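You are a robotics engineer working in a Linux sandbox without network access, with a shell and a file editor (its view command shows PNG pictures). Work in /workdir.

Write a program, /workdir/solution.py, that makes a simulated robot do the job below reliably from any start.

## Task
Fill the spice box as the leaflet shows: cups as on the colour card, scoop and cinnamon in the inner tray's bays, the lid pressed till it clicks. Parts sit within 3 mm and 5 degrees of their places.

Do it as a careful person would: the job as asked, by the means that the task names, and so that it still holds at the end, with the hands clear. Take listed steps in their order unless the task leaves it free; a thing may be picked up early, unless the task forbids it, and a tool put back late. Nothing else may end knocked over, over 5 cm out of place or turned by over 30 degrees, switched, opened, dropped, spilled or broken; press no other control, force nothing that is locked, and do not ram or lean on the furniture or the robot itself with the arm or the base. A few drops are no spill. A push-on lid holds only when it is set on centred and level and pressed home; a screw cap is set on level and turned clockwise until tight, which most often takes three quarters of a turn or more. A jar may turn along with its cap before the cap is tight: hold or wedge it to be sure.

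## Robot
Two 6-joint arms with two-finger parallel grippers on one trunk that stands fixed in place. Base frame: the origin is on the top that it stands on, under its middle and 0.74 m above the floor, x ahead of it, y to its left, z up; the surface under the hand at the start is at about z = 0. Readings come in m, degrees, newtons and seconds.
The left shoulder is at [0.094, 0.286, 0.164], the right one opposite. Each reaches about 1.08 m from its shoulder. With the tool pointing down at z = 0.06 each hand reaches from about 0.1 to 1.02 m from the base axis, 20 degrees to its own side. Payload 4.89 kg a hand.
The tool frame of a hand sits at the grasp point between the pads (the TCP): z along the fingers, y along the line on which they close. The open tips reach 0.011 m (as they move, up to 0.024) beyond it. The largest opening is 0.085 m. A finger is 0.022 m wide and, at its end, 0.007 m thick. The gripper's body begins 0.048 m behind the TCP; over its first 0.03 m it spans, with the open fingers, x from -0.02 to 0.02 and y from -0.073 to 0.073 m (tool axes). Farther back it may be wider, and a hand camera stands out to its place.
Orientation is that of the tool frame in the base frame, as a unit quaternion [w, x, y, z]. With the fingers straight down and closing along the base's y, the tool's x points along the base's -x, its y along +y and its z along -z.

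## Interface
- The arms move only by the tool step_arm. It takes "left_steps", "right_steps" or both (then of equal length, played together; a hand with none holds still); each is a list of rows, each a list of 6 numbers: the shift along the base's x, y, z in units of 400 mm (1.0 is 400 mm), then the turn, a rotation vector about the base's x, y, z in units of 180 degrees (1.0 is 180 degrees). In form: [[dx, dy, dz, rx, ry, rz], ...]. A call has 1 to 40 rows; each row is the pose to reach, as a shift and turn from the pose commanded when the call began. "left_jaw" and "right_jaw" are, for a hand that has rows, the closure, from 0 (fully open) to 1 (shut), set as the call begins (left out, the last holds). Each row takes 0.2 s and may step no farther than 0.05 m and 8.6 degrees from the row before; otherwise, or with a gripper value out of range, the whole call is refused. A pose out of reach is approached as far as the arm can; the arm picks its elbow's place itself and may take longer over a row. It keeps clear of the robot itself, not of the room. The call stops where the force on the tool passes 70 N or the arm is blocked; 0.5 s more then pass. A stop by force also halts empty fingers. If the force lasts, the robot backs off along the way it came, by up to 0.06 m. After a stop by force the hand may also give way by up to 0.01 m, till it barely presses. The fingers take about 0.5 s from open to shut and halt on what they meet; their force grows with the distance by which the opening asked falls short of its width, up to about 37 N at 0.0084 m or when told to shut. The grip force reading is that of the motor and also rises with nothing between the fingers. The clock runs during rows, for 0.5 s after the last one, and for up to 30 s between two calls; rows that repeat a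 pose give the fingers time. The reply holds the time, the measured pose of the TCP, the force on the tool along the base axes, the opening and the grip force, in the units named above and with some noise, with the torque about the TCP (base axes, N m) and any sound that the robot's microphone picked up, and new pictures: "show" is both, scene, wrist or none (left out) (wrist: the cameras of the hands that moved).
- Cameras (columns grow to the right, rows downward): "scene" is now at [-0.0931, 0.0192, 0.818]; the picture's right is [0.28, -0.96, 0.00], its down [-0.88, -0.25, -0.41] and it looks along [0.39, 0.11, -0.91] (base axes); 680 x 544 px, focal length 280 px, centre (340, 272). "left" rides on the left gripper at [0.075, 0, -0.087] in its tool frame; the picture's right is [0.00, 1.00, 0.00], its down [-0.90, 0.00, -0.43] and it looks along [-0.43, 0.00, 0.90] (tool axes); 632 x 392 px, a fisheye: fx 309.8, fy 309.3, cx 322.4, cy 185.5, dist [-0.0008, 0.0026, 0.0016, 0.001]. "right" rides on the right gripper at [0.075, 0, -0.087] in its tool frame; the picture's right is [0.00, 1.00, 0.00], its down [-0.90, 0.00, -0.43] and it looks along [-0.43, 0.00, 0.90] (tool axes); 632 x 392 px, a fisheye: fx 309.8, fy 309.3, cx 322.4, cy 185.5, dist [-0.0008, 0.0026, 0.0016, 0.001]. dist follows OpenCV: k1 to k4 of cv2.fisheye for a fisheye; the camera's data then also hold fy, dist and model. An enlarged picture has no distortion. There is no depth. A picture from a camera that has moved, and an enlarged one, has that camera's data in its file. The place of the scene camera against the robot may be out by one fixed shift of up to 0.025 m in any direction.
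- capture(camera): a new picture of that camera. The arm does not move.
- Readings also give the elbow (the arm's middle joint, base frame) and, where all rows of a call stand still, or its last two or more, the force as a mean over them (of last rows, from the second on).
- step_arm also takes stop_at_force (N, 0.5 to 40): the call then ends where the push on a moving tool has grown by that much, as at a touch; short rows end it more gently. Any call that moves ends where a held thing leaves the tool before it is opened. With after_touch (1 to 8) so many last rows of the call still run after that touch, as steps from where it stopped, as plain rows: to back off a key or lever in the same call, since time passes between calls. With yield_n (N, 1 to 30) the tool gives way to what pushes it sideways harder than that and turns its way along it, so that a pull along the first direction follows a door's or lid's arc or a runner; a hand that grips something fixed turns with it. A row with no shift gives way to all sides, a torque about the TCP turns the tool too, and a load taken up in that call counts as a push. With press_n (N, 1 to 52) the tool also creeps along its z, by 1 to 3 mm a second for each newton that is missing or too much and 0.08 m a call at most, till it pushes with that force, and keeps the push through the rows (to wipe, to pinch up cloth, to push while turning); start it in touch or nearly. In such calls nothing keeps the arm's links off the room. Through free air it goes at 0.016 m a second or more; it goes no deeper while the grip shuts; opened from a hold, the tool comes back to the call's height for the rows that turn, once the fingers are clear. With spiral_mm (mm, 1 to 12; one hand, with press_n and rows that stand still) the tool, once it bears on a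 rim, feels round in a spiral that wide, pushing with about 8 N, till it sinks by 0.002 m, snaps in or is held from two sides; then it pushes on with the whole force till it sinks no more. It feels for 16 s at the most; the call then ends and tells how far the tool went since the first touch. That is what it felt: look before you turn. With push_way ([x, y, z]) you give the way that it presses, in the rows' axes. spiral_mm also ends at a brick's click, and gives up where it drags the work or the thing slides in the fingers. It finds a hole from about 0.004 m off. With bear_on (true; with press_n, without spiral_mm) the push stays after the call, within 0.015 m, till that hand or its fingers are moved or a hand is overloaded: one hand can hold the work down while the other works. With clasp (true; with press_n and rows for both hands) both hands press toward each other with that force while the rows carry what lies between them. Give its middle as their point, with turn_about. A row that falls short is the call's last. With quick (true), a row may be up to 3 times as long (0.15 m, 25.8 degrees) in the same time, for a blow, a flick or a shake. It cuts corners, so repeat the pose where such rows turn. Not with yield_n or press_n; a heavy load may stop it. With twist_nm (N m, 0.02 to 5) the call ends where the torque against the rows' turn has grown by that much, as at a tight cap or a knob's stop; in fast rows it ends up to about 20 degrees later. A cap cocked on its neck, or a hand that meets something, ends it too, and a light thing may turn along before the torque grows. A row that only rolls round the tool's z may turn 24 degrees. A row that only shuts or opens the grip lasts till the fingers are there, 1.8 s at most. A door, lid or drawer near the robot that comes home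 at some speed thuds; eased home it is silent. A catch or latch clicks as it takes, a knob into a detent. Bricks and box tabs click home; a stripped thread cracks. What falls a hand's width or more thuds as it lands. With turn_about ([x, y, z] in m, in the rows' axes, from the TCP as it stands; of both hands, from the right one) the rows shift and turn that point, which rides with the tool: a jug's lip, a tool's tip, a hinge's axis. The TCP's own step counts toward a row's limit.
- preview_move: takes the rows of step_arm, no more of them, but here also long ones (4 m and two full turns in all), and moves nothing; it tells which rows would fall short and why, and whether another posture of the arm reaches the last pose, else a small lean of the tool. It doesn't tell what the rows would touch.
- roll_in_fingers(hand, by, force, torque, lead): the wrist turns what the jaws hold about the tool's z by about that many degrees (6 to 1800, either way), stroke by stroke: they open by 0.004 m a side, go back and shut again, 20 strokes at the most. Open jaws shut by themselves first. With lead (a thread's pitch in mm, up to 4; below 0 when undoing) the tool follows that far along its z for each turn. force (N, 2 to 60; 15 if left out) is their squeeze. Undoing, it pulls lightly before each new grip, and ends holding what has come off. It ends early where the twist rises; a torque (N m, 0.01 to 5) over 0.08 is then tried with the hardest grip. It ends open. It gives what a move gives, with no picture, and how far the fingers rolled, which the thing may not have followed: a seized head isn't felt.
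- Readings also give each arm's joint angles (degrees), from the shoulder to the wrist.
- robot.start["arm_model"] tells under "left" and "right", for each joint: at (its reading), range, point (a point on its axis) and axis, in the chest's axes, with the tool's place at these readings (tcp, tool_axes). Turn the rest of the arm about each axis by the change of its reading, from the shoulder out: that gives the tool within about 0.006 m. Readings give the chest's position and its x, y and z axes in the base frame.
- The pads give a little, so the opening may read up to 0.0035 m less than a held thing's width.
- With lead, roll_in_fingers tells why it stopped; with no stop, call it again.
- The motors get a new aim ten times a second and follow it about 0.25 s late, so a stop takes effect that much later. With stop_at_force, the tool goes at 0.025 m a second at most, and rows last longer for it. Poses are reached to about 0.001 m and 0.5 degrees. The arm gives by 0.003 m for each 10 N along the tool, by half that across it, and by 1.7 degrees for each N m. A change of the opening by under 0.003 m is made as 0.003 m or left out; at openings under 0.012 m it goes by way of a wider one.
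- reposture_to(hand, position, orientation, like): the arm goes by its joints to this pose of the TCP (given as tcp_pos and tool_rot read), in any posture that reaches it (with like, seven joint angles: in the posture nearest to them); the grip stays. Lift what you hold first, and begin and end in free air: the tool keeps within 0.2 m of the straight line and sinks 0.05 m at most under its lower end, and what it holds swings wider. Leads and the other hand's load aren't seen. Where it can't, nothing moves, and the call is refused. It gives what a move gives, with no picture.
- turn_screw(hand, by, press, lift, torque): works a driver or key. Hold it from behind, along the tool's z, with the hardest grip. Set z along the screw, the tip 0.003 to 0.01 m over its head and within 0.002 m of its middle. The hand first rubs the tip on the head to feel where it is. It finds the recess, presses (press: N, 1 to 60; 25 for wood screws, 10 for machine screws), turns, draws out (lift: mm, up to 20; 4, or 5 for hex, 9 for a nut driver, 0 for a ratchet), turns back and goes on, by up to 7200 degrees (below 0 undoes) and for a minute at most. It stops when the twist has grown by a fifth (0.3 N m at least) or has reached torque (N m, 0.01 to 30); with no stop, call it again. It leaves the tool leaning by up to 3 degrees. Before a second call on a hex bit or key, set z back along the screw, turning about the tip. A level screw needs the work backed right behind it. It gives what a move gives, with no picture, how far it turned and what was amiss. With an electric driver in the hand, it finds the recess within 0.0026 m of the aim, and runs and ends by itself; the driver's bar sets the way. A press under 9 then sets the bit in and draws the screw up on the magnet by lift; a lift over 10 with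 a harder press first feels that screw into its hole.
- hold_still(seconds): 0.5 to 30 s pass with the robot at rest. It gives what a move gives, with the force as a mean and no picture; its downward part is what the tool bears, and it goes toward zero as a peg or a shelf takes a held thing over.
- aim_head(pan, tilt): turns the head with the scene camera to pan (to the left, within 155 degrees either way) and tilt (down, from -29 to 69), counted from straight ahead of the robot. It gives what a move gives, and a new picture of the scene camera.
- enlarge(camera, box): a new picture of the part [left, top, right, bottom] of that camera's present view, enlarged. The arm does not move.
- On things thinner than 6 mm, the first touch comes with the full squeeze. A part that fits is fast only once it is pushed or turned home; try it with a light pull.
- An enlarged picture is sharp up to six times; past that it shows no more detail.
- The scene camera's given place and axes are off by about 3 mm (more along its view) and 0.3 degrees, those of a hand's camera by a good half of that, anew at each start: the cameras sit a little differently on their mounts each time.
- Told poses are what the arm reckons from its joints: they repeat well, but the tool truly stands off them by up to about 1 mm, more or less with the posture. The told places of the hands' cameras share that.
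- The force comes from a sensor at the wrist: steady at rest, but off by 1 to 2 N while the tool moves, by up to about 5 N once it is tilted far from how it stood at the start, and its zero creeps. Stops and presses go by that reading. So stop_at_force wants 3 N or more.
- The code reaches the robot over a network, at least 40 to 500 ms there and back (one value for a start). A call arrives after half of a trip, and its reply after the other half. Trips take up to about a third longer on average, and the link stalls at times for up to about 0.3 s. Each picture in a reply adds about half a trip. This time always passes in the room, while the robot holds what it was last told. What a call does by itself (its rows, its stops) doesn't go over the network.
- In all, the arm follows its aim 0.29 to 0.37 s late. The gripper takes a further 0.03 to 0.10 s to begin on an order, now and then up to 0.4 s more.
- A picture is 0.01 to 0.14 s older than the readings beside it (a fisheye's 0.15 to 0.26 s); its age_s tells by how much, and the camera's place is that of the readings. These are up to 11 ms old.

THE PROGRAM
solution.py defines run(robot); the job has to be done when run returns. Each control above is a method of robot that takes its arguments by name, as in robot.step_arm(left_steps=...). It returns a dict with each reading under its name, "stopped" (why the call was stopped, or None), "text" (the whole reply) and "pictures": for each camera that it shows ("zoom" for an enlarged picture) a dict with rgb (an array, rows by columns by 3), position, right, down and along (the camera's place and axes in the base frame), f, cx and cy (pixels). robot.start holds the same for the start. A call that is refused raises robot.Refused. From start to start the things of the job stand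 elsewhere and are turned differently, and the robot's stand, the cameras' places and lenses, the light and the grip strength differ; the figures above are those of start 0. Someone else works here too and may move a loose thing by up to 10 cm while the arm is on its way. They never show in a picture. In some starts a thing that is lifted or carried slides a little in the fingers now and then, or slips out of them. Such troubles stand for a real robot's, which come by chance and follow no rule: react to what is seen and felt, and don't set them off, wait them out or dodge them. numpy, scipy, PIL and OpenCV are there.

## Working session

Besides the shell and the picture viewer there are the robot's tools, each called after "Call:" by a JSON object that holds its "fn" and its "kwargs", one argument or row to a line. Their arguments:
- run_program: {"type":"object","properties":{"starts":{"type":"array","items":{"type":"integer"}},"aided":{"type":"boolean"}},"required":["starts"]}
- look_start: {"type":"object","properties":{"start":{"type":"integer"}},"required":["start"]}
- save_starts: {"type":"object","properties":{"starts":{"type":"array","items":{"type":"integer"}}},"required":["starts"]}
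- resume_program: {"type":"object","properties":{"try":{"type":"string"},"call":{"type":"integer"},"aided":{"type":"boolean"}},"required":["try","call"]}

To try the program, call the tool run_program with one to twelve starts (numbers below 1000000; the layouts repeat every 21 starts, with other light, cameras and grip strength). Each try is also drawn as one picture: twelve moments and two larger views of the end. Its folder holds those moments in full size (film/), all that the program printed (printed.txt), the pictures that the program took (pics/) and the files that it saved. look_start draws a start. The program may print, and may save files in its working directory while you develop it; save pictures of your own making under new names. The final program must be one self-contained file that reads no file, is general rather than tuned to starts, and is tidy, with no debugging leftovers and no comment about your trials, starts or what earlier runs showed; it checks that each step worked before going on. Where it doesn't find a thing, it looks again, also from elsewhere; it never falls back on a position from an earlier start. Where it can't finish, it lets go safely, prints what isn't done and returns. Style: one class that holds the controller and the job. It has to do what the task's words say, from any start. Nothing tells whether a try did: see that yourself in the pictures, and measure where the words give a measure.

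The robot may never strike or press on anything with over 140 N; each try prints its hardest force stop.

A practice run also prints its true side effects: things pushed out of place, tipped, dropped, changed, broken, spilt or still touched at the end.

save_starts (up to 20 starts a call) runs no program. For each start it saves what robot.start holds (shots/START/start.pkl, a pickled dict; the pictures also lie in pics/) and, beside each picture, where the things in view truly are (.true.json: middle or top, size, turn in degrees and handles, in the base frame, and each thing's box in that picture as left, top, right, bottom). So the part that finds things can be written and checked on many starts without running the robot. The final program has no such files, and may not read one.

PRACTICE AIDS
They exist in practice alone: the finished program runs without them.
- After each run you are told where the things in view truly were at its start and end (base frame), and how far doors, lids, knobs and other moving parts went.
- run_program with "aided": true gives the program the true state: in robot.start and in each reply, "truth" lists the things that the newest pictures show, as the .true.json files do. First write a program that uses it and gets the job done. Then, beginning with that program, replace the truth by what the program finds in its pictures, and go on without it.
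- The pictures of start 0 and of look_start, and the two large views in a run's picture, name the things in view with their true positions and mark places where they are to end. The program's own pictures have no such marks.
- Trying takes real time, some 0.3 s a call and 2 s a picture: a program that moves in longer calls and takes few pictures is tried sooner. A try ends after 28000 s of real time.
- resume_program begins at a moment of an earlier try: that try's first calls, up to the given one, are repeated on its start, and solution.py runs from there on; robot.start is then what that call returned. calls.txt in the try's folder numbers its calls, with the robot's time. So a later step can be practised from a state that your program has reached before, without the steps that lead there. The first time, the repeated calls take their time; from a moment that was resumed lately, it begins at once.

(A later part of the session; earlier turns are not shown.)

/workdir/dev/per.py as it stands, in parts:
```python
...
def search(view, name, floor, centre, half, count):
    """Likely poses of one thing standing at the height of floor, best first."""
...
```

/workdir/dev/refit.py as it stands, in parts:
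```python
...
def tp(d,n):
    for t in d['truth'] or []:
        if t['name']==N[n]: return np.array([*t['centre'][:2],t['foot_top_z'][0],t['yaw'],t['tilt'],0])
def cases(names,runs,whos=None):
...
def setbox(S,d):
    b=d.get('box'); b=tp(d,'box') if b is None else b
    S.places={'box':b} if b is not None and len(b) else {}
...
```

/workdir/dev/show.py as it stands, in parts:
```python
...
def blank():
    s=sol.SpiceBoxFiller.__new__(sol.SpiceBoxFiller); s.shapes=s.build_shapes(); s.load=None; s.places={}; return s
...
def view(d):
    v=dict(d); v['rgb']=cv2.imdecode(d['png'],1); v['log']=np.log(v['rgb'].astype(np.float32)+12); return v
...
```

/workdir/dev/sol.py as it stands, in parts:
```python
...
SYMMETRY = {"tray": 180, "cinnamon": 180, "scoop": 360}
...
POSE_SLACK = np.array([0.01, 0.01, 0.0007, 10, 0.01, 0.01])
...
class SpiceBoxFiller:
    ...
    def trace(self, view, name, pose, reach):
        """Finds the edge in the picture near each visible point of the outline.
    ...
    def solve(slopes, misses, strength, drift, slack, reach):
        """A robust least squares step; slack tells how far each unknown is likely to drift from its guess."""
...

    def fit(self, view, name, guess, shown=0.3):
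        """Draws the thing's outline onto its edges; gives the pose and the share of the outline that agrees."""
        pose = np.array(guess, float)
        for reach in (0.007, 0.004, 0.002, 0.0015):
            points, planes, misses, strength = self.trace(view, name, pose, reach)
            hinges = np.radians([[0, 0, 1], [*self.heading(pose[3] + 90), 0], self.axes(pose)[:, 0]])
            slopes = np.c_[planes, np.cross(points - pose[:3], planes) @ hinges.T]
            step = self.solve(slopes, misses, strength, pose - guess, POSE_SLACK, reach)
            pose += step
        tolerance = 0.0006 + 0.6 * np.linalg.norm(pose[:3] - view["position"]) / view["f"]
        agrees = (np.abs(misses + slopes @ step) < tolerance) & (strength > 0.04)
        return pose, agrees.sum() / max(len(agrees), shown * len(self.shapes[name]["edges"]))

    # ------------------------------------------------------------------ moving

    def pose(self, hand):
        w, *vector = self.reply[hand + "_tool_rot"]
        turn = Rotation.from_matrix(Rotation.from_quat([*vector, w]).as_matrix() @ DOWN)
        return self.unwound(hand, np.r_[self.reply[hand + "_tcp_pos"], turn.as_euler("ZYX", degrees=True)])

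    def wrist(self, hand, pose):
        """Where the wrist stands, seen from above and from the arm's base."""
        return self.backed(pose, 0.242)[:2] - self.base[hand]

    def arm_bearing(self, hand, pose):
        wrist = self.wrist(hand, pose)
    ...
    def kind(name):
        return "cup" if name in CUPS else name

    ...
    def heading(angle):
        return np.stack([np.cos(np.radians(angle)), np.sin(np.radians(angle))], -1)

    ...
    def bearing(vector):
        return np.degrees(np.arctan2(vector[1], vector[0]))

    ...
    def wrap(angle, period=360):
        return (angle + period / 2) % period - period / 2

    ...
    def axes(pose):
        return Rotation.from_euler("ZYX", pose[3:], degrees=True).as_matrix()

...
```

View /workdir/pics/c1.png

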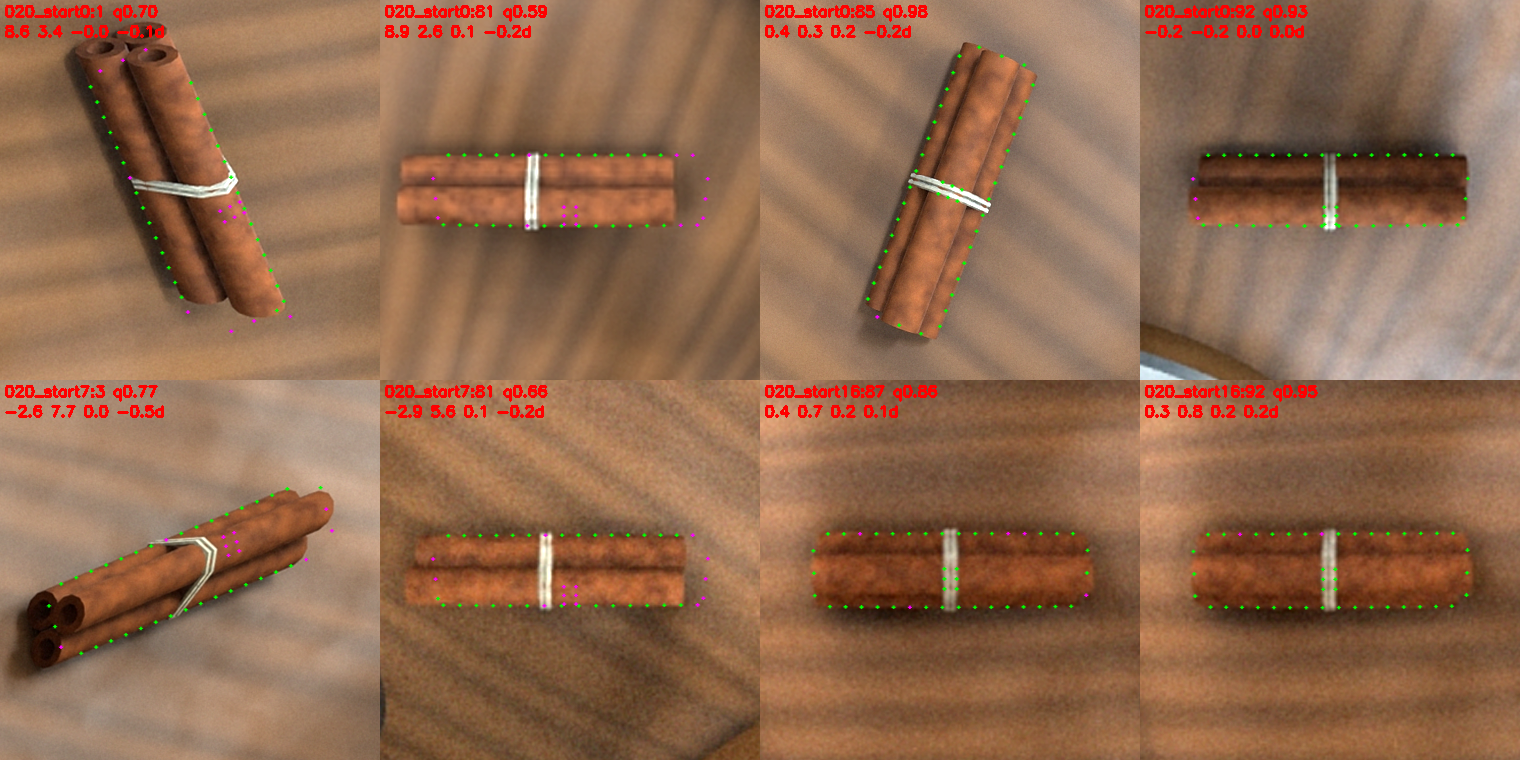

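```bash
cd /workdir; sed -n '/PICK tray/,/PICK cinnamon/p' runs/020_start1/log.txt | cut -c1-200 | head -40; sed -n '/PICK scoop/,/PICK lid/p' runs/020_start10/log.txt | cut -c1-200 | head -40;  sed -n '/PICK scoop/,/PICK lid/p' runs/020_start14/log.txt | cut -c1-200 | head -24
```

```text
 391  524.5 PICK tray left w 0.021 [0.2185 -0.0865 0.0353 -105 0]
 394  529.2   fit #97 pick tray [0.2156 -0.0856 -0.0001 52 0] q 0.86 d(-2.8 0.9 -0.1 -0.4 0.0 -0.0) err(-0.4 0.4 -0.1 -0.6deg)
 399  536.0   fit #98 check_load tray [0.2145 -0.0853 0.0004 52 0] q 0.83 d(-1.1 0.3 0.4 0.1 0.0 -0.0) err(-0.5 0.7 0.4 -0.6deg)
 399  536.0   picked True w 0.0208 dz -0.1
 399  536.0   to [0.1459 0.1979 0.0773 -68 0] 
 401  537.6   STOP stopped in row 4 (left hand): the held thing left the tool; the commanded p [0.2147, -0.0857, 0.1236] [-0.3, -1.0, 0.1] 0.0108
 401  538.7 SET ASIDE
 406  542.5   STOP stopped in row 17 (left hand): the force on the tool changed by as much as  [0.2211, -0.0801, 0.0512] [0.3, -0.6, 1.8] 0.0108
 411  550.9   STOP stopped in row 16 (left hand): the force on the tool changed by as much as  [0.2004, -0.08, 0.0512] [0.3, -0.4, 1.2] 0.0108
 416  559.4   STOP stopped in row 16 (left hand): the force on the tool changed by as much as  [0.2209, -0.1007, 0.0512] [-0.5, -1.0, 1.9] 0.0108
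 421  567.8   STOP stopped in row 16 (left hand): the force on the tool changed by as much as  [0.201, -0.1009, 0.0512] [-1.0, 0.3, 5.1] 0.0108
 427  582.0   let go [0.2209 -0.0603 0.0348 -105 0] F [-0.5, -0.6, 0.3] w 0.0108
 429  585.8   rel seen [  25.7    0.9 -125.4] held [  26.     2.5 -125.4    0. ] down [ 26.1   2.  -34.8   0. ] open [ 26.1   2.1 -34.8   0. ] track [ 0.2  0.2 -0.4]
 429  585.8   PLACE FAILED
 434  589.1   inspect salt(0.0 0.4) card(0.9 -1.3) chil(-0.1 -0.3) turm(0.6 0.6) cumi(0.2 -0.7) cori(0.9 1.4) must(-0.5 0.3)
 434  589.1 LOCATE tray
 440  599.7   fit #102 find tray [0.2160 -0.0856 -0.0006 52 -0] q 0.99 d(-0.1 0.2 -0.6 -0.0 -0.0 0.0) err(0.0 0.4 -0.6 0.3deg)
 442  599.7 PICK tray right w 0.021 [0.2160 -0.0856 0.0353 75 0]
 445  604.0   fit #103 pick tray [0.2157 -0.0869 0.0001 52 -0] q 0.92 d(-0.3 -1.3 0.1 0.0 -0.0 -0.0) err(-0.3 -0.9 0.1 0.3deg)
 450  610.9   fit #104 check_load tray [0.2153 -0.0868 0.0005 52 -0] q 0.85 d(-0.4 0.1 0.5 0.2 -0.0 -0.0) err(-0.7 -0.8 0.5 0.5deg)
 450  610.9   picked True w 0.0208 dz -0.4
 450  610.9   to [0.1457 0.1981 0.0773 113 0] 
 454  617.2   fit #105 check_load tray [0.1451 0.1992 0.0906 90 0] q 0.83 d(-0.1 0.7 0.6 -0.0 -0.0 -0.0) err(0.1 0.2 1.6 -0.3deg)
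 457  622.7   let go [0.1460 0.1987 0.0774 113 -0] F [0.2, 0.2, -1.2] w 0.0208
 459  626.5   rel seen [  0.1   0.4 -34.9] held [ -0.1   0.6 -35.9   0. ] down [  0.3  -0.1 -35.4   0. ] open [  0.3  -0.  -35.4   0. ] track [-0.1  0.5  0.5]
 465  631.3   fit #107 inspect box [0.1467 0.1981 -0.0002 -0 0] q 0.79 d(1.0 0.0 -0.2 0.0 0.0 -0.0) err(0.7 0.1 -0.2)
 465  631.3   fit #107 inspect tray [0.1458 0.1992 0.0418 90 -0] q 0.94 d(-0.9 1.1 -0.2 0.2 -0.0 -0.0) err(-0.2 0.2 -0.2 0.2deg)
 465  631.3   inspect tray(-0.9 1.1 0.2d)
 467  631.3 PICK cinnamon right w 0.072 [0.2433 -0.2730 0.0229 34 5]
 481  606.3 PICK scoop right w 0.012 [0.5064 -0.3299 0.0307 70 0]
 484  612.1   fit #120 pick scoop [0.5096 -0.3235 0.0004 250 0] q 0.91 d(1.4 1.7 0.4 0.4 0.0 0.0) err(0.6 -0.5 0.4 -0.5deg)
 489  619.4   fit #121 check_load scoop [0.5099 -0.3250 0.0001 -109 -0] q 0.44 d(0.3 -1.6 0.1 0.2 -0.0 0.0) err(0.9 -2.0 0.1 -0.3deg)
 489  619.4   picked True w 0.0119 dz 0.0
 489  619.4   to [0.1487 0.0156 0.0757 90 0] 
 493  627.4   fit #122 check_load scoop [0.1442 0.0240 0.0900 -91 0] q 0.16 d(-4.6 3.0 0.0 -1.6 -0.0 0.0) err(-4.8 3.0 0.0 -1.5deg)
 493  627.4 SET ASIDE
 498  635.3   STOP stopped in row 5 (right hand): the force on the tool changed by as much as  [0.0802, 0.1343, 0.0307] [0.6, -0.4, 0.7] 0.0119
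 498  637.2   let go [0.0802 0.1343 0.0307 90 0] F [0.6, -0.4, 0.7] w 0.0119
 500  641.2   rel seen [-460.8 -427.3 -120.7] held [  5.1   0.7 -30.7   0. ] down [  5.7   0.2 -30.7   0. ] open [  5.7   0.2 -30.6   0. ] track [ 0.  -0.5  0. ]
 500  641.2   PLACE FAILED
 505  644.2   inspect tray(0.0 0.5 0.1d) cinn(0.6 0.7 0.1d)
 505  644.2 LOCATE scoop
 511  655.5   fit #126 find scoop [0.0807 0.1389 0.0001 271 0] q 1.00 d(0.4 0.1 0.1 0.6 0.0 0.0) err(0.7 -1.1 0.1 0.5deg)
 513  655.5 PICK scoop left w 0.012 [0.0808 0.1339 0.0307 -89 0]
 516  661.6   fit #127 pick scoop [0.0802 0.1396 0.0004 270 -0] q 0.93 d(-0.5 0.7 0.4 -0.4 -0.0 -0.0) err(0.2 -0.4 0.4 0.1deg)
 521  668.9   fit #128 check_load scoop [0.0806 0.1392 0.0003 -90 0] q 0.91 d(0.4 -0.4 0.3 -0.2 0.0 -0.0) err(0.6 -0.8 0.3 -0.1deg)
 521  668.9   picked True w 0.0119 dz 0.2
 521  668.9   to [0.1488 0.0158 0.0757 -90 0] 
 525  674.1   fit #129 check_load scoop [0.1486 0.0205 0.0909 -90 0] q 0.89 d(-0.2 0.1 0.2 0.1 0.0 -0.0) err(0.6 -0.5 -0.1 0.0deg)
 525  674.1   fit #129 place tray [0.1909 0.0212 0.0422 90 0] q 0.75 d(-0.0 0.3 0.2 0.2 0.0 -0.0) err(0.9 0.2 0.2 0.4deg)
 528  680.0   let go [0.1486 0.0155 0.0760 -90 0] F [0.1, 0.2, 1.0] w 0.0119
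 530  683.6   rel seen [ -4.9   0.3 -30.9] held [ -5.4  -0.3 -30.6   0. ] down [ -5.5  -0.6 -31.    0. ] open [ -5.5  -0.6 -31.    0. ] track [ 0.1 -0.5  0.1]
 536  687.8   fit #131 inspect box [0.1913 0.0200 -0.0002 -0 0] q 0.68 d(0.4 -0.3 -0.2 0.0 0.0 -0.0) err(1.3 -1.0 -0.2)
 536  687.8   fit #131 inspect scoop [0.1485 0.0204 0.0450 -91 0] q 0.85 d(-0.4 0.2 -0.0 -1.6 0.0 -0.0) err(0.5 -0.6 -0.0 -1.3deg)
 536  687.8   inspect tray(-0.2 0.4 0.2d) cinn(0.6 0.8 -0.1d) scoo(-0.4 0.1 -1.5d)
 538  687.8 PICK lid left w 0.028 [0.4579 -0.1478 0.0447 -60 0]
 377  527.5 PICK scoop right w 0.074 [0.1954 -0.3080 0.0219 34 15]
 380  534.0   fit #92 pick scoop [0.1907 -0.3119 0.0003 123 0] q 0.98 d(-2.2 -2.2 0.3 -0.3 0.0 -0.0) err(0.7 0.1 0.3 -0.7deg)
 382  538.2   picked False w 0.0847 dz 4.6
 388  545.2   inspect tray(-1.1 -1.3 0.1d) cinn(0.1 -0.2 0.1d)
 388  545.2 LOCATE scoop
 393  550.4   fit #96 find scoop [0.1904 -0.3121 0.0002 124 -0] q 1.00 d(0.1 0.4 0.2 -0.3 -0.0 -0.0) err(0.4 -0.1 0.2 -0.3deg)
 394  550.4   preview right hand would fall short: row 5, 6 (row 5: the arm would meet the robot's body; short by 0.022 m and 0.0 degrees; no clear post
 395  550.4   preview right hand would fall short: row 5, 6 (row 5: the arm would meet the robot's body; short by 0.01 m and 0.0 degrees; no clear postu
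 397  550.4 PICK scoop right w 0.074 [0.1937 -0.3099 0.0224 34 20]
 400  555.9   fit #97 pick scoop [0.1907 -0.3120 0.0004 124 0] q 0.95 d(0.2 0.1 0.4 0.1 0.0 -0.0) err(0.7 0.0 0.4 -0.2deg)
 405  563.4   fit #98 check_load scoop [0.1914 -0.3122 0.0001 123 0] q 0.86 d(0.7 -0.2 0.1 -0.5 0.0 -0.0) err(0.4 0.8 0.1 -0.7deg)
 405  563.4   picked True w 0.0739 dz 0.2
 405  563.4   to [0.2808 -0.2761 0.0224 79 20] spot
 409  569.1   fit #99 check_load scoop [0.2810 -0.2789 0.0908 170 0] q 0.63 d(1.2 1.5 0.2 1.3 0.0 -0.0) err(1.0 2.1 -0.2 -0.2deg TILT 4)
 412  575.0   STOP stopped in row 5 (right hand): the force on the tool changed by as much as  [0.2789, -0.2774, 0.0227] [0.8, 0.1, 0.0] 0.0737
 412  577.0   let go [0.2789 -0.2774 0.0227 78 20] F [0.8, 0.1, 0.0] w 0.0737
 414  581.2   rel seen [ -2.8  -1.5 -22.6] held [ -5.   -0.9 -22.2   4. ] down [ -5.5  -1.2 -22.7   4. ] open [ -4.9   0.9 -22.6   0. ] track [-0.2 -0.5  0.1]
 419  585.7   inspect tray(-1.0 -1.2 0.1d) cinn(0.2 -0.2 0.1d)
 421  585.7 PICK scoop right w 0.012 [0.2751 -0.2790 0.0307 -11 0]
 424  591.5   fit #102 pick scoop [0.2778 -0.2816 0.0001 169 0] q 0.98 d(-2.2 -1.6 0.1 -0.1 0.0 0.0) err(0.8 0.4 0.1 -0.5deg)
 429  599.4   fit #103 check_load scoop [0.2762 -0.2811 0.0001 169 -0] q 0.44 d(-1.6 0.5 0.1 0.2 -0.0 0.0) err(-1.8 0.9 0.1 0.7deg)
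 429  599.4   picked True w 0.0119 dz -0.3
 429  599.4   to [0.2553 0.0938 0.0757 90 0] 
 433  606.8   fit #104 check_load scoop [0.2532 0.1011 0.0907 -87 0] q 0.53 d(-2.1 1.8 -0.0 3.3 -0.0 -0.0) err(-2.8 2.1 0.7 3.2deg)
```

```bash
cd /workdir; cat dev/show.py; python - <<'EOF'
import re,glob,numpy as np,collections
Q=collections.defaultdict(list)
for f in sorted(glob.glob('runs/020_*/log.txt')):
    w=None
    for l in open(f):
        m=re.search(r'PICK (\w+) (\w+) w ([\d.]+)',l)
        if m: w=m.group(3)
        m=re.search(r'fit #\d+ (check_load|pick|place) (\w+) \[(.*?)\] q ([\d.]+)',l)
        if m:
            n=m.group(2); k='cup' if n in 'salt cardamom chilli turmeric cumin coriander mustard' else n
            Q[m.group(1),k,w,float(m.group(3).split()[2])>0.08].append(float(m.group(4)))
for k in sorted(Q): print(k,len(Q[k]),sorted(Q[k])[:9],np.median(Q[k]))
EOF
```

```text
# usage: show.py run out cols id id ...   draws logged views with their fits
import sys,pickle,cv2,numpy as np
sys.path.insert(0,'/workdir/dev')
import sol
def blank():
    s=sol.SpiceBoxFiller.__new__(sol.SpiceBoxFiller); s.shapes=s.build_shapes(); s.load=None; s.places={}; return s
def load(run): return pickle.load(open('/workdir/runs/%s/data.pkl'%run,'rb'))
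def view(d):
    v=dict(d); v['rgb']=cv2.imdecode(d['png'],1); v['log']=np.log(v['rgb'].astype(np.float32)+12); return v
def draw(s,v,fits,k=1.0):
    im=cv2.resize(v['rgb'][...,::-1].copy(),None,fx=k,fy=k,interpolation=cv2.INTER_CUBIC)
    for n,p in fits:
        pts=s.outline(v,n,p)[0]; vis=s.visible(v,pts)
        for (x,y),o in zip(s.project(v,pts)*k,vis):
            cv2.circle(im,(int(x*16-8),int(y*16-8)),14,(255,0,255) if o else (255,128,0),-1,cv2.LINE_AA,4)
    cv2.putText(im,'#%d %s'%(v['id'],v['tag']),(4,16),0,.55,(0,0,255),2); return im
def sheet(ims,cols,out):
    h=max(i.shape[0] for i in ims); w=max(i.shape[1] for i in ims)
    S=np.zeros((h*-(-len(ims)//cols),w*cols,3),np.uint8)
    for j,i in enumerate(ims): S[j//cols*h:j//cols*h+i.shape[0],j%cols*w:j%cols*w+i.shape[1]]=i
    cv2.imwrite(out,S)
if __name__=='__main__':
    s=blank(); D=load(sys.argv[1]); ims=[]
    for i in sys.argv[4:]:
        v=view(D[int(i.rstrip('r'))]); ims.append(draw(s,v,[] if i[-1]=='r' else [(f[1],f[4]) for f in v['fits']][-9:],min(1,632/v['rgb'].shape[1])))
    sheet(ims,int(sys.argv[3]),sys.argv[2])
('check_load', 'cinnamon', '0.072', False) 11 [0.88, 0.9, 0.9, 0.9, 0.9, 0.95, 0.95, 0.95, 0.95] 0.95
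('check_load', 'cinnamon', '0.072', True) 11 [0.62, 0.69, 0.71, 0.79, 0.85, 0.85, 0.86, 0.93, 0.95] 0.85
('check_load', 'cup', '0.03', False) 89 [0.49, 0.54, 0.67, 0.69, 0.71, 0.71, 0.71, 0.72, 0.73] 0.88
('check_load', 'cup', '0.03', True) 89 [0.18, 0.24, 0.3, 0.32, 0.35, 0.55, 0.66, 0.67, 0.68] 0.82
('check_load', 'cup', '0.054', False) 25 [0.82, 0.89, 0.89, 0.89, 0.9, 0.92, 0.93, 0.94, 0.95] 0.96
('check_load', 'cup', '0.054', True) 25 [0.82, 0.83, 0.88, 0.88, 0.9, 0.9, 0.9, 0.91, 0.92] 0.94
('check_load', 'lid', '0.028', False) 10 [0.94, 0.96, 0.96, 0.96, 0.98, 0.98, 0.99, 0.99, 1.0] 0.98
('check_load', 'lid', '0.028', True) 10 [0.84, 0.85, 0.86, 0.86, 0.86, 0.87, 0.87, 0.88, 0.89] 0.865
('check_load', 'scoop', '0.012', False) 26 [0.0, 0.28, 0.32, 0.36, 0.4, 0.4, 0.4, 0.44, 0.44] 0.44
('check_load', 'scoop', '0.012', True) 24 [0.16, 0.2, 0.24, 0.24, 0.24, 0.24, 0.24, 0.24, 0.28] 0.44
('check_load', 'scoop', '0.074', False) 2 [0.86, 0.86] 0.86
('check_load', 'scoop', '0.074', True) 2 [0.58, 0.63] 0.605
('check_load', 'tray', '0.021', False) 12 [0.78, 0.8, 0.82, 0.83, 0.83, 0.85, 0.85, 0.86, 0.86] 0.85
('check_load', 'tray', '0.021', True) 11 [0.73, 0.73, 0.75, 0.75, 0.75, 0.77, 0.8, 0.8, 0.81] 0.77
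('pick', 'box', '0.03', False) 3 [0.95, 1.0, 1.0] 1.0
('pick', 'cinnamon', '0.072', False) 14 [0.59, 0.66, 0.84, 0.86, 0.89, 0.91, 0.91, 0.91, 0.91] 0.91
('pick', 'cup', '0.03', False) 87 [0.19, 0.87, 0.87, 0.88, 0.88, 0.88, 0.9, 0.91, 0.92] 0.98
('pick', 'cup', '0.054', False) 25 [0.83, 0.84, 0.85, 0.85, 0.88, 0.89, 0.91, 0.91, 0.96] 0.98
('pick', 'lid', '0.028', False) 10 [0.97, 0.98, 0.99, 1.0, 1.0, 1.0, 1.0, 1.0, 1.0] 1.0
('pick', 'scoop', '0.012', False) 21 [0.82, 0.91, 0.91, 0.91, 0.93, 0.93, 0.94, 0.94, 0.96] 0.98
('pick', 'scoop', '0.074', False) 3 [0.95, 0.96, 0.98] 0.96
('pick', 'tray', '0.012', False) 5 [0.77, 0.79, 0.79, 0.79, 0.81] 0.79
('pick', 'tray', '0.021', False) 12 [0.85, 0.86, 0.86, 0.87, 0.88, 0.88, 0.88, 0.88, 0.92] 0.88
('place', 'box', '0.03', False) 85 [0.74, 0.78, 0.8, 0.83, 0.84, 0.85, 0.85, 0.85, 0.85] 0.92
('place', 'tray', '0.012', False) 14 [0.73, 0.75, 0.76, 0.76, 0.77, 0.77, 0.78, 0.78, 0.78] 0.78
('place', 'tray', '0.072', False) 11 [0.66, 0.66, 0.68, 0.68, 0.68, 0.68, 0.69, 0.69, 0.7] 0.68
```

```bash
cd /workdir; cp dev/sol.py dev/sol_v2.py; python - <<'EOF'
import re
p='/workdir/dev/sol.py'; s=open(p).read()
old=s[s.index('    def fit(self, view, name, guess, shown=0.3):'):s.index('    # ------------------------------------------------------------------ moving')]
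new='''    def fit(self, view, name, guess, shown=0.3):
        """The best pose near the guess and its agreement; long things are also tried farther along."""
        starts = [guess + shift * self.axes(guess)[:, 0] @ np.eye(3, 6) for shift in (0, -0.008, 0.008)]
        return max((self.settle(view, name, start, shown) for start in starts[:3 if name in SYMMETRY else 1]),
                   key=lambda result: result[1])

    def settle(self, view, name, guess, shown):
        """Draws the thing's outline onto its edges.

        Gives the pose and the share of the outline that agrees, lengthwise or crosswise, whichever is less.
        """
        pose = guess.copy()
        for reach in (0.007, 0.004, 0.002, 0.0015):
            points, planes, misses, strength = self.trace(view, name, pose, reach)
            hinges = np.radians([[0, 0, 1], [*self.heading(pose[3] + 90), 0], self.axes(pose)[:, 0]])
            slopes = np.c_[planes, np.cross(points - pose[:3], planes) @ hinges.T]
            step = self.solve(slopes, misses, strength, pose - guess, POSE_SLACK, reach)
            pose += step
        tolerance = 0.0006 + 0.6 * np.linalg.norm(pose[:3] - view["position"]) / view["f"]
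        agrees = (np.abs(misses + slopes @ step) < tolerance) & (strength > 0.04)
        shares = self.heading(self.bearing(planes.T) - pose[3]) ** 2
        whole = (self.shapes[name]["edges"][:, 0, 3:] ** 2).sum(0)
        return pose, (agrees @ shares / np.maximum(shares.sum(0), shown * whole)).min()

'''
s=s.replace(old,new); open(p,'w').write(s)
EOF
cat > dev/t_q.py <<'EOF'
# refit all logged fits; q distribution for right / wrong results
import sys,collections; sys.path.insert(0,'/workdir/dev')
import refit,show,sol,numpy as np
S=show.blank(); Q=collections.defaultdict(list)
names=sys.argv[1].split(',') if sys.argv[1]!='all' else sol.THINGS
for r,d,v,f in refit.cases(names,sys.argv[2:],('check_load','pick','place','inspect','find')):
    t=refit.tp(d,f[1]); refit.setbox(S,d)
    if t is None: continue
    k=S.kind(f[1]); fish=v.get('model')=='fisheye'
    if f[0]=='find' and fish and k=='cup': continue
    p,q=S.fit(v,f[1],f[2],f[3]); e=(p-t)[:3]*1e3; a=S.wrap(p[3]-t[3],sol.SYMMETRY[f[1]]) if f[1] in sol.SYMMETRY else 0
    ok=np.hypot(*e[:2])<(6 if f[0]=='find' else 2.5) and abs(a)<(6 if f[0]=='find' else 2.8) and abs(e[2])<8
    w=d['load']['grip']['width'] if d['load'] else 0
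    Q[f[0]+('F' if fish else 'Z'),k,w,ok].append((round(float(q),2),r[4:]+':%d'%d['id']))
for k in sorted(Q):
    L=sorted(Q[k],reverse=not k[3]); print(k,len(L),'med %.2f'%np.median([x[0] for x in L]),' '.join('%.2f'%x[0]+('(%s)'%x[1] if i<2 else '') for i,x in enumerate(L[:7])))
EOF
time python dev/t_q.py all '020_*'
```

```text
('check_loadF', 'cinnamon', 0.072, np.True_) 22 med 0.79 0.56(start15:93) 0.67(start0:93) 0.67 0.69 0.70 0.70 0.78
('check_loadF', 'cup', 0.03, np.False_) 10 med 0.41 0.78(start14:28) 0.71(start15:66) 0.65 0.59 0.54 0.27 0.24
('check_loadF', 'cup', 0.03, np.True_) 168 med 0.65 0.33(start10:27) 0.37(start14:72) 0.40 0.41 0.42 0.43 0.43
('check_loadF', 'cup', 0.054, np.True_) 50 med 0.93 0.75(start15:57) 0.79(start14:43) 0.80 0.81 0.84 0.86 0.86
('check_loadF', 'lid', 0.028, np.True_) 20 med 0.90 0.80(start15:108) 0.81(start7:99) 0.82 0.82 0.84 0.85 0.85
('check_loadF', 'scoop', 0.012, np.False_) 30 med 0.37 0.85(start16:104) 0.60(start0:104) 0.51 0.51 0.49 0.47 0.47
('check_loadF', 'scoop', 0.012, np.True_) 20 med 0.42 0.36(start7:93) 0.38(start0:98) 0.38 0.38 0.38 0.38 0.38
('check_loadF', 'scoop', 0.074, np.False_) 1 med 0.53 0.53(start15:98)
('check_loadF', 'scoop', 0.074, np.True_) 3 med 0.68 0.66(start14:99) 0.68(start15:97) 0.76
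('check_loadF', 'tray', 0.021, np.True_) 23 med 0.79 0.67(start15:82) 0.67(start7:78) 0.69 0.71 0.72 0.73 0.74
('findF', 'box', 0, np.False_) 61 med 0.07 0.62(start14:5) 0.17(start0:2) 0.16 0.15 0.15 0.15 0.15
('findF', 'box', 0, np.True_) 12 med 0.64 0.41(start1:8) 0.43(start9:5) 0.48 0.54 0.56 0.56 0.71
('findF', 'cinnamon', 0, np.False_) 64 med 0.00 0.33(start8:0) 0.33(start5:0) 0.25 0.25 0.25 0.25 0.25
('findF', 'cinnamon', 0, np.True_) 15 med 0.63 0.42(start0:0) 0.42(start9:0) 0.52 0.58 0.58 0.58 0.58
('findF', 'lid', 0, np.False_) 18 med 0.18 0.60(start13:2) 0.24(start7:1) 0.22 0.22 0.21 0.21 0.20
('findF', 'lid', 0, np.True_) 14 med 0.69 0.55(start10:2) 0.62(start16:3) 0.62 0.63 0.65 0.67 0.68
('findF', 'scoop', 0, np.False_) 241 med 0.13 0.59(start14:0) 0.56(start14:0) 0.38 0.36 0.36 0.34 0.34
('findF', 'scoop', 0, np.True_) 26 med 0.97 0.41(start11:0) 0.46(start7:1) 0.63 0.79 0.83 0.87 0.87
('findF', 'tray', 0, np.False_) 11 med 0.06 0.24(start5:0) 0.15(start5:0) 0.08 0.07 0.06 0.06 0.06
('findF', 'tray', 0, np.True_) 17 med 0.68 0.22(start11:0) 0.30(start16:0) 0.37 0.49 0.55 0.62 0.62
('findZ', 'box', 0, np.True_) 13 med 0.76 0.37(start13:7) 0.51(start9:6) 0.66 0.67 0.69 0.71 0.76
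('findZ', 'cinnamon', 0, np.False_) 2 med 0.33 0.42(start5:2) 0.25(start1:1)
('findZ', 'cinnamon', 0, np.True_) 15 med 0.75 0.66(start11:1) 0.67(start0:1) 0.75 0.75 0.75 0.75 0.75
('findZ', 'cup', 0, np.False_) 6 med 0.64 1.00(start14:15) 0.87(start14:8) 0.87 0.40 0.20 0.17
('findZ', 'cup', 0, np.True_) 89 med 0.96 0.46(start1:13) 0.58(start9:13) 0.60 0.65 0.68 0.68 0.68
('findZ', 'lid', 0, np.False_) 1 med 0.49 0.49(start14:4)
('findZ', 'lid', 0, np.True_) 14 med 0.67 0.44(start10:5) 0.51(start8:5) 0.58 0.61 0.62 0.65 0.66
('findZ', 'scoop', 0, np.True_) 24 med 1.00 0.88(start0:4) 0.88(start7:4) 0.93 0.95 0.96 0.97 0.97
('findZ', 'tray', 0, np.True_) 14 med 0.77 0.51(start5:1) 0.66(start13:3) 0.68 0.73 0.75 0.76 0.76
('inspectZ', 'box', 0, np.False_) 1 med 0.54 0.54(start15:84)
('inspectZ', 'box', 0, np.True_) 169 med 1.00 0.51(start13:91) 0.52(start13:96) 0.53 0.53 0.53 0.53 0.53
('inspectZ', 'cinnamon', 0, np.True_) 40 med 0.92 0.75(start15:105) 0.83(start0:101) 0.83 0.83 0.83 0.83 0.83
('inspectZ', 'cup', 0, np.False_) 3 med 0.13 0.22(start10:89) 0.13(start10:59) 0.12
('inspectZ', 'cup', 0, np.True_) 439 med 0.80 0.54(start9:31) 0.58(start5:46) 0.58 0.59 0.59 0.59 0.59
('inspectZ', 'lid', 0, np.True_) 10 med 0.86 0.74(start15:110) 0.74(start7:101) 0.78 0.85 0.86 0.87 0.91
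('inspectZ', 'scoop', 0, np.True_) 15 med 0.87 0.79(start13:101) 0.79(start13:91) 0.82 0.83 0.84 0.84 0.87
('inspectZ', 'tray', 0, np.True_) 54 med 0.93 0.88(start14:80) 0.91(start10:114) 0.91 0.91 0.91 0.92 0.92
('pickF', 'box', 0, np.True_) 3 med 1.00 0.54(start14:71) 1.00(start16:31) 1.00
('pickF', 'cinnamon', 0, np.True_) 14 med 0.75 0.67(start0:81) 0.67(start13:82) 0.67 0.67 0.75 0.75 0.75
('pickF', 'cup', 0, np.False_) 3 med 1.00 1.00(start13:66) 1.00(start13:36) 0.16
('pickF', 'cup', 0, np.True_) 109 med 0.97 0.79(start14:51) 0.80(start9:37) 0.83 0.83 0.83 0.84 0.84
('pickF', 'lid', 0, np.True_) 10 med 1.00 0.96(start10:132) 0.96(start13:102) 0.99 1.00 1.00 1.00 1.00
('pickF', 'scoop', 0, np.True_) 24 med 0.97 0.78(start15:101) 0.81(start10:120) 0.81 0.83 0.90 0.93 0.94
('pickF', 'tray', 0, np.True_) 17 med 0.83 0.67(start13:92) 0.69(start0:102) 0.70 0.73 0.75 0.77 0.79
('placeF', 'box', 0.03, np.True_) 85 med 0.85 0.44(start13:68) 0.47(start5:64) 0.56 0.63 0.66 0.66 0.66
('placeF', 'tray', 0.012, np.True_) 14 med 0.67 0.62(start14:104) 0.65(start13:89) 0.65 0.66 0.66 0.67 0.67
('placeF', 'tray', 0.072, np.True_) 11 med 0.63 0.44(start5:74) 0.59(start8:80) 0.61 0.62 0.62 0.63 0.64
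real	0m54.102s
user	0m52.998s
sys	0m0.821s
```

```bash
cd /workdir; for a in 14:28 15:66 13:66 13:36 16:104 15:84; do s=${a%:*}; i=${a#*:}; grep -A4 "fit #$i " runs/020_start$s/log.txt | cut -c1-210 | sed "s/^/$s /" | head -5; echo; done; grep calib runs/020_start*/log.txt | cut -c1-150
```

```text
14   74  100.3   fit #28 check_load salt [0.2974 0.1004 0.0905 0 -0] q 0.84 d(-0.5 0.3 0.4 -0.1 -0.0 -0.0) err(-0.6 2.4 0.5)
14   74  100.3   fit #28 place box [0.2978 0.1006 0.0009 0 0] q 0.98 d(-0.1 0.4 0.9 0.0 0.0 -0.0) err(-0.2 0.6 0.9)
14   77  107.9   let go [0.2974 0.0996 0.0545 -45 -0] F [-0.9, 0.1, -0.9] w 0.0304
14   79  112.0   rel seen [ -0.6   1.  -50.3] held [  1.6  -0.3 -50.4   1. ] down [  0.8   0.  -50.5   1. ] open [  1.5   0.6 -50.4   0. ] track [-0.1  0.1  0.2]
14   84  115.1   fit #30 inspect salt [0.2983 0.0989 0.0037 0 0] q 0.88 d(0.4 -1.4 -0.3 0.0 0.0 0.0) err(-0.7 -0.1 -0.3)

15  264  397.5   fit #66 check_load coriander [0.4306 0.3115 0.0007 -0 0] q 0.84 d(1.8 -0.6 0.7 0.0 0.0 -0.0) err(2.6 0.5 0.7)
15  264  397.5   picked True w 0.0304 dz -0.6
15  264  397.5   to [0.2686 0.2031 0.0546 -120 0] 
15  268  403.7   fit #67 check_load coriander [0.2678 0.2034 0.0905 -0 0] q 0.76 d(-0.4 -0.1 0.3 -0.0 0.0 -0.0) err(1.8 0.4 0.5)
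15  268  403.7   fit #67 place box [0.2391 0.1521 0.0004 -0 -0] q 0.98 d(-0.0 0.0 0.4 -0.0 -0.0 0.0) err(2.1 0.1 0.4)

13  250  337.6   fit #66 pick mustard [0.0802 0.1600 0.0000 0 -0] q 1.00 d(0.2 -0.0 0.0 0.0 -0.0 0.0) err(-1.8 2.0 0.0)
13  255  344.3   fit #67 check_load mustard [0.0783 0.1599 0.0001 0 -0] q 0.98 d(-1.9 -0.1 0.1 0.0 -0.0 0.0) err(-2.7 0.9 0.1 TILT 2)
13  255  344.3   picked True w 0.0304 dz 1.1
13  255  344.3   to [0.3501 0.0705 0.0546 0 0] 
13  259  350.8   fit #68 check_load mustard [0.3513 0.0721 0.0897 75 -0] q 0.86 d(0.4 1.6 0.2 0.1 -0.0 -0.0) err(-0.7 0.1 0.7 TILT 2)

13  104  129.8   fit #36 pick cardamom [0.3799 0.2667 0.0001 -0 -0] q 1.00 d(0.3 1.6 0.1 -0.0 -0.0 -0.0) err(-2.1 1.7 0.1)
13  109  137.1   fit #37 check_load cardamom [0.3786 0.2667 0.0003 -0 -0] q 0.92 d(-1.4 -0.0 0.3 0.0 -0.0 -0.0) err(-1.4 1.7 0.3)
13  109  137.1   picked True w 0.0308 dz 0.2
13  109  137.1   to [0.3205 0.0193 0.0546 -60 0] 
13  113  143.4   fit #38 check_load cardamom [0.3211 0.0190 0.0901 -0 -0] q 0.96 d(0.4 0.3 0.4 -0.2 -0.0 -0.0) err(-1.9 1.0 0.1)

16  432  640.6   fit #104 check_load scoop [0.2393 0.0287 0.0903 -90 -0] q 0.91 d(-0.3 1.5 0.1 0.1 0.0 -0.0) err(0.3 1.7 0.3 0.1deg)
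16  432  640.6   fit #104 place tray [0.2818 0.0277 0.0417 90 0] q 0.79 d(-0.1 0.5 -0.3 -0.1 0.0 0.0) err(-0.2 1.7 -0.3 -0.1deg)
16  435  647.0   let go [0.2393 0.0150 0.0787 -90 20] F [-0.7, -0.4, 1.2] w 0.012
16  437  650.8   rel seen [-12.9   0.4 -33.3] held [-11.2   0.1 -33.5   0. ] down [-12.   -0.3 -33.7   0. ] open [-12.   -0.3 -33.7   0. ] track [0.  0.1 0.4]
16  442  657.5   fit #106 inspect box [0.2813 0.0272 -0.0006 -0 -0] q 0.70 d(-0.0 -0.2 -0.6 -0.0 -0.0 0.0) err(1.3 0.2 -0.6)

15  350  525.3   fit #84 inspect box [0.2395 0.1519 0.0000 -0 -0] q 0.67 d(0.4 -0.1 0.0 -0.0 -0.0 0.0) err(2.5 -0.1 0.0)
15  350  525.3   inspect tray(-0.3 0.1 -0.3d)
15  357  537.3   preview right hand would fall short: row 6, 7 (row 6: joint 6 at its end (1 is at the shoulder); short by 0.004 m and 75.0 degrees; anothe
15  367  550.6 calib right [ 1.3  1.  -3.6] [-0.04  0.03 -0.01] err(2.1 0.2 0.0)
15  369  550.6 PICK cinnamon right w 0.072 [0.2836 -0.2825 0.0220 60 0]

runs/020_start0/log.txt:  62   83.2 calib left [0.5 1.4 0.1] [-0.05  0.02 -0.02] err(-0.4 0.1 0.0)
runs/020_start0/log.txt: 365  503.6 calib right [ 0.3 -0.1  1.7] [0.   0.01 0.  ] err(0.3 0.2 0.0)
runs/020_start1/log.txt:  67   80.6 calib left [-1.1  1.3  2.6] [-0.05 -0.03 -0.02] err(-0.1 -0.2 0.0)
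runs/020_start1/log.txt: 213  264.5 calib right [ 2.2 -0.9 -2.5] [0.03 0.06 0.01] err(0.2 0.1 0.0)
runs/020_start10/log.txt:  55   68.4 calib left [ 0.3  0.3 -1.6] [-0.    0.02  0.  ] err(1.0 -1.2 0.0)
runs/020_start10/log.txt: 426  539.0 calib right [-1.4  0.8 -0.3] [-0.02 -0.06 -0.  ] err(0.9 -0.6 0.0)
runs/020_start11/log.txt:  60   95.9 calib left [ 0.6  1.2 -2.6] [-0.05  0.01 -0.02] err(-1.1 0.1 0.0)
runs/020_start13/log.txt:  59   76.0 calib left [ 1.1 -0.6 -4. ] [0.02 0.03 0.01] err(-0.9 1.5 0.0)
runs/020_start13/log.txt: 288  389.2 calib right [ 3.4 -0.8 -6.2] [0.03 0.1  0.02] err(-0.7 1.2 0.0)
runs/020_start14/log.txt:  60   82.1 calib left [ 1.8  2.3 -0.7] [-0.08  0.03 -0.03] err(-0.1 0.2 0.0)
runs/020_start14/log.txt: 348  491.3 calib right [ 3.4  1.6 -2.8] [-0.05  0.1  -0.02] err(0.3 0.2 0.0)
runs/020_start15/log.txt:  58   86.9 calib left [ 0.6  0.5 -1.5] [-0.01  0.01 -0.  ] err(2.0 0.1 0.0)
runs/020_start15/log.txt: 367  550.6 calib right [ 1.3  1.  -3.6] [-0.04  0.03 -0.01] err(2.1 0.2 0.0)
runs/020_start16/log.txt:  64   89.1 calib left [ 1.6 -0.6 -0.8] [ 0.02  0.04 -0.  ] err(1.2 0.3 0.0)
runs/020_start16/log.txt: 322  487.6 calib right [0.7 2.2 0.6] [-0.07  0.02 -0.02] err(0.8 0.4 0.0)
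runs/020_start5/log.txt:  63   89.0 calib left [ 0.  -0.3 -0. ] [0.   0.01 0.  ] err(0.5 -1.0 0.0)
runs/020_start5/log.txt: 324  509.6 calib right [ 0.9 -1.5 -1. ] [0.05 0.02 0.02] err(0.7 -0.2 0.0)
runs/020_start7/log.txt:  62   88.6 calib left [-0.3 -1.1  0.5] [ 0.03 -0.    0.01] err(0.6 0.4 0.0)
runs/020_start7/log.txt: 370  552.0 calib right [ 0.9 -0.8 -1.8] [0.03 0.02 0.01] err(1.1 0.3 0.0)
runs/020_start8/log.txt:  59   70.0 calib left [ 0.1 -1.7  3.2] [0.06 0.01 0.02] err(-0.2 -1.3 0.0)
runs/020_start8/log.txt: 297  440.7 calib right [ 0.4  0.3 -2.5] [-0.01  0.   -0.  ] err(0.1 -0.8 0.0)
runs/020_start9/log.txt:  63   87.3 calib left [-0.2  1.2  2.2] [-0.04  0.01 -0.02] err(-0.3 0.9 0.0)
runs/020_start9/log.txt: 322  472.5 calib right [ 1.  -0.2 -4.6] [0.   0.02 0.  ] err(-0.8 1.2 0.0)
```

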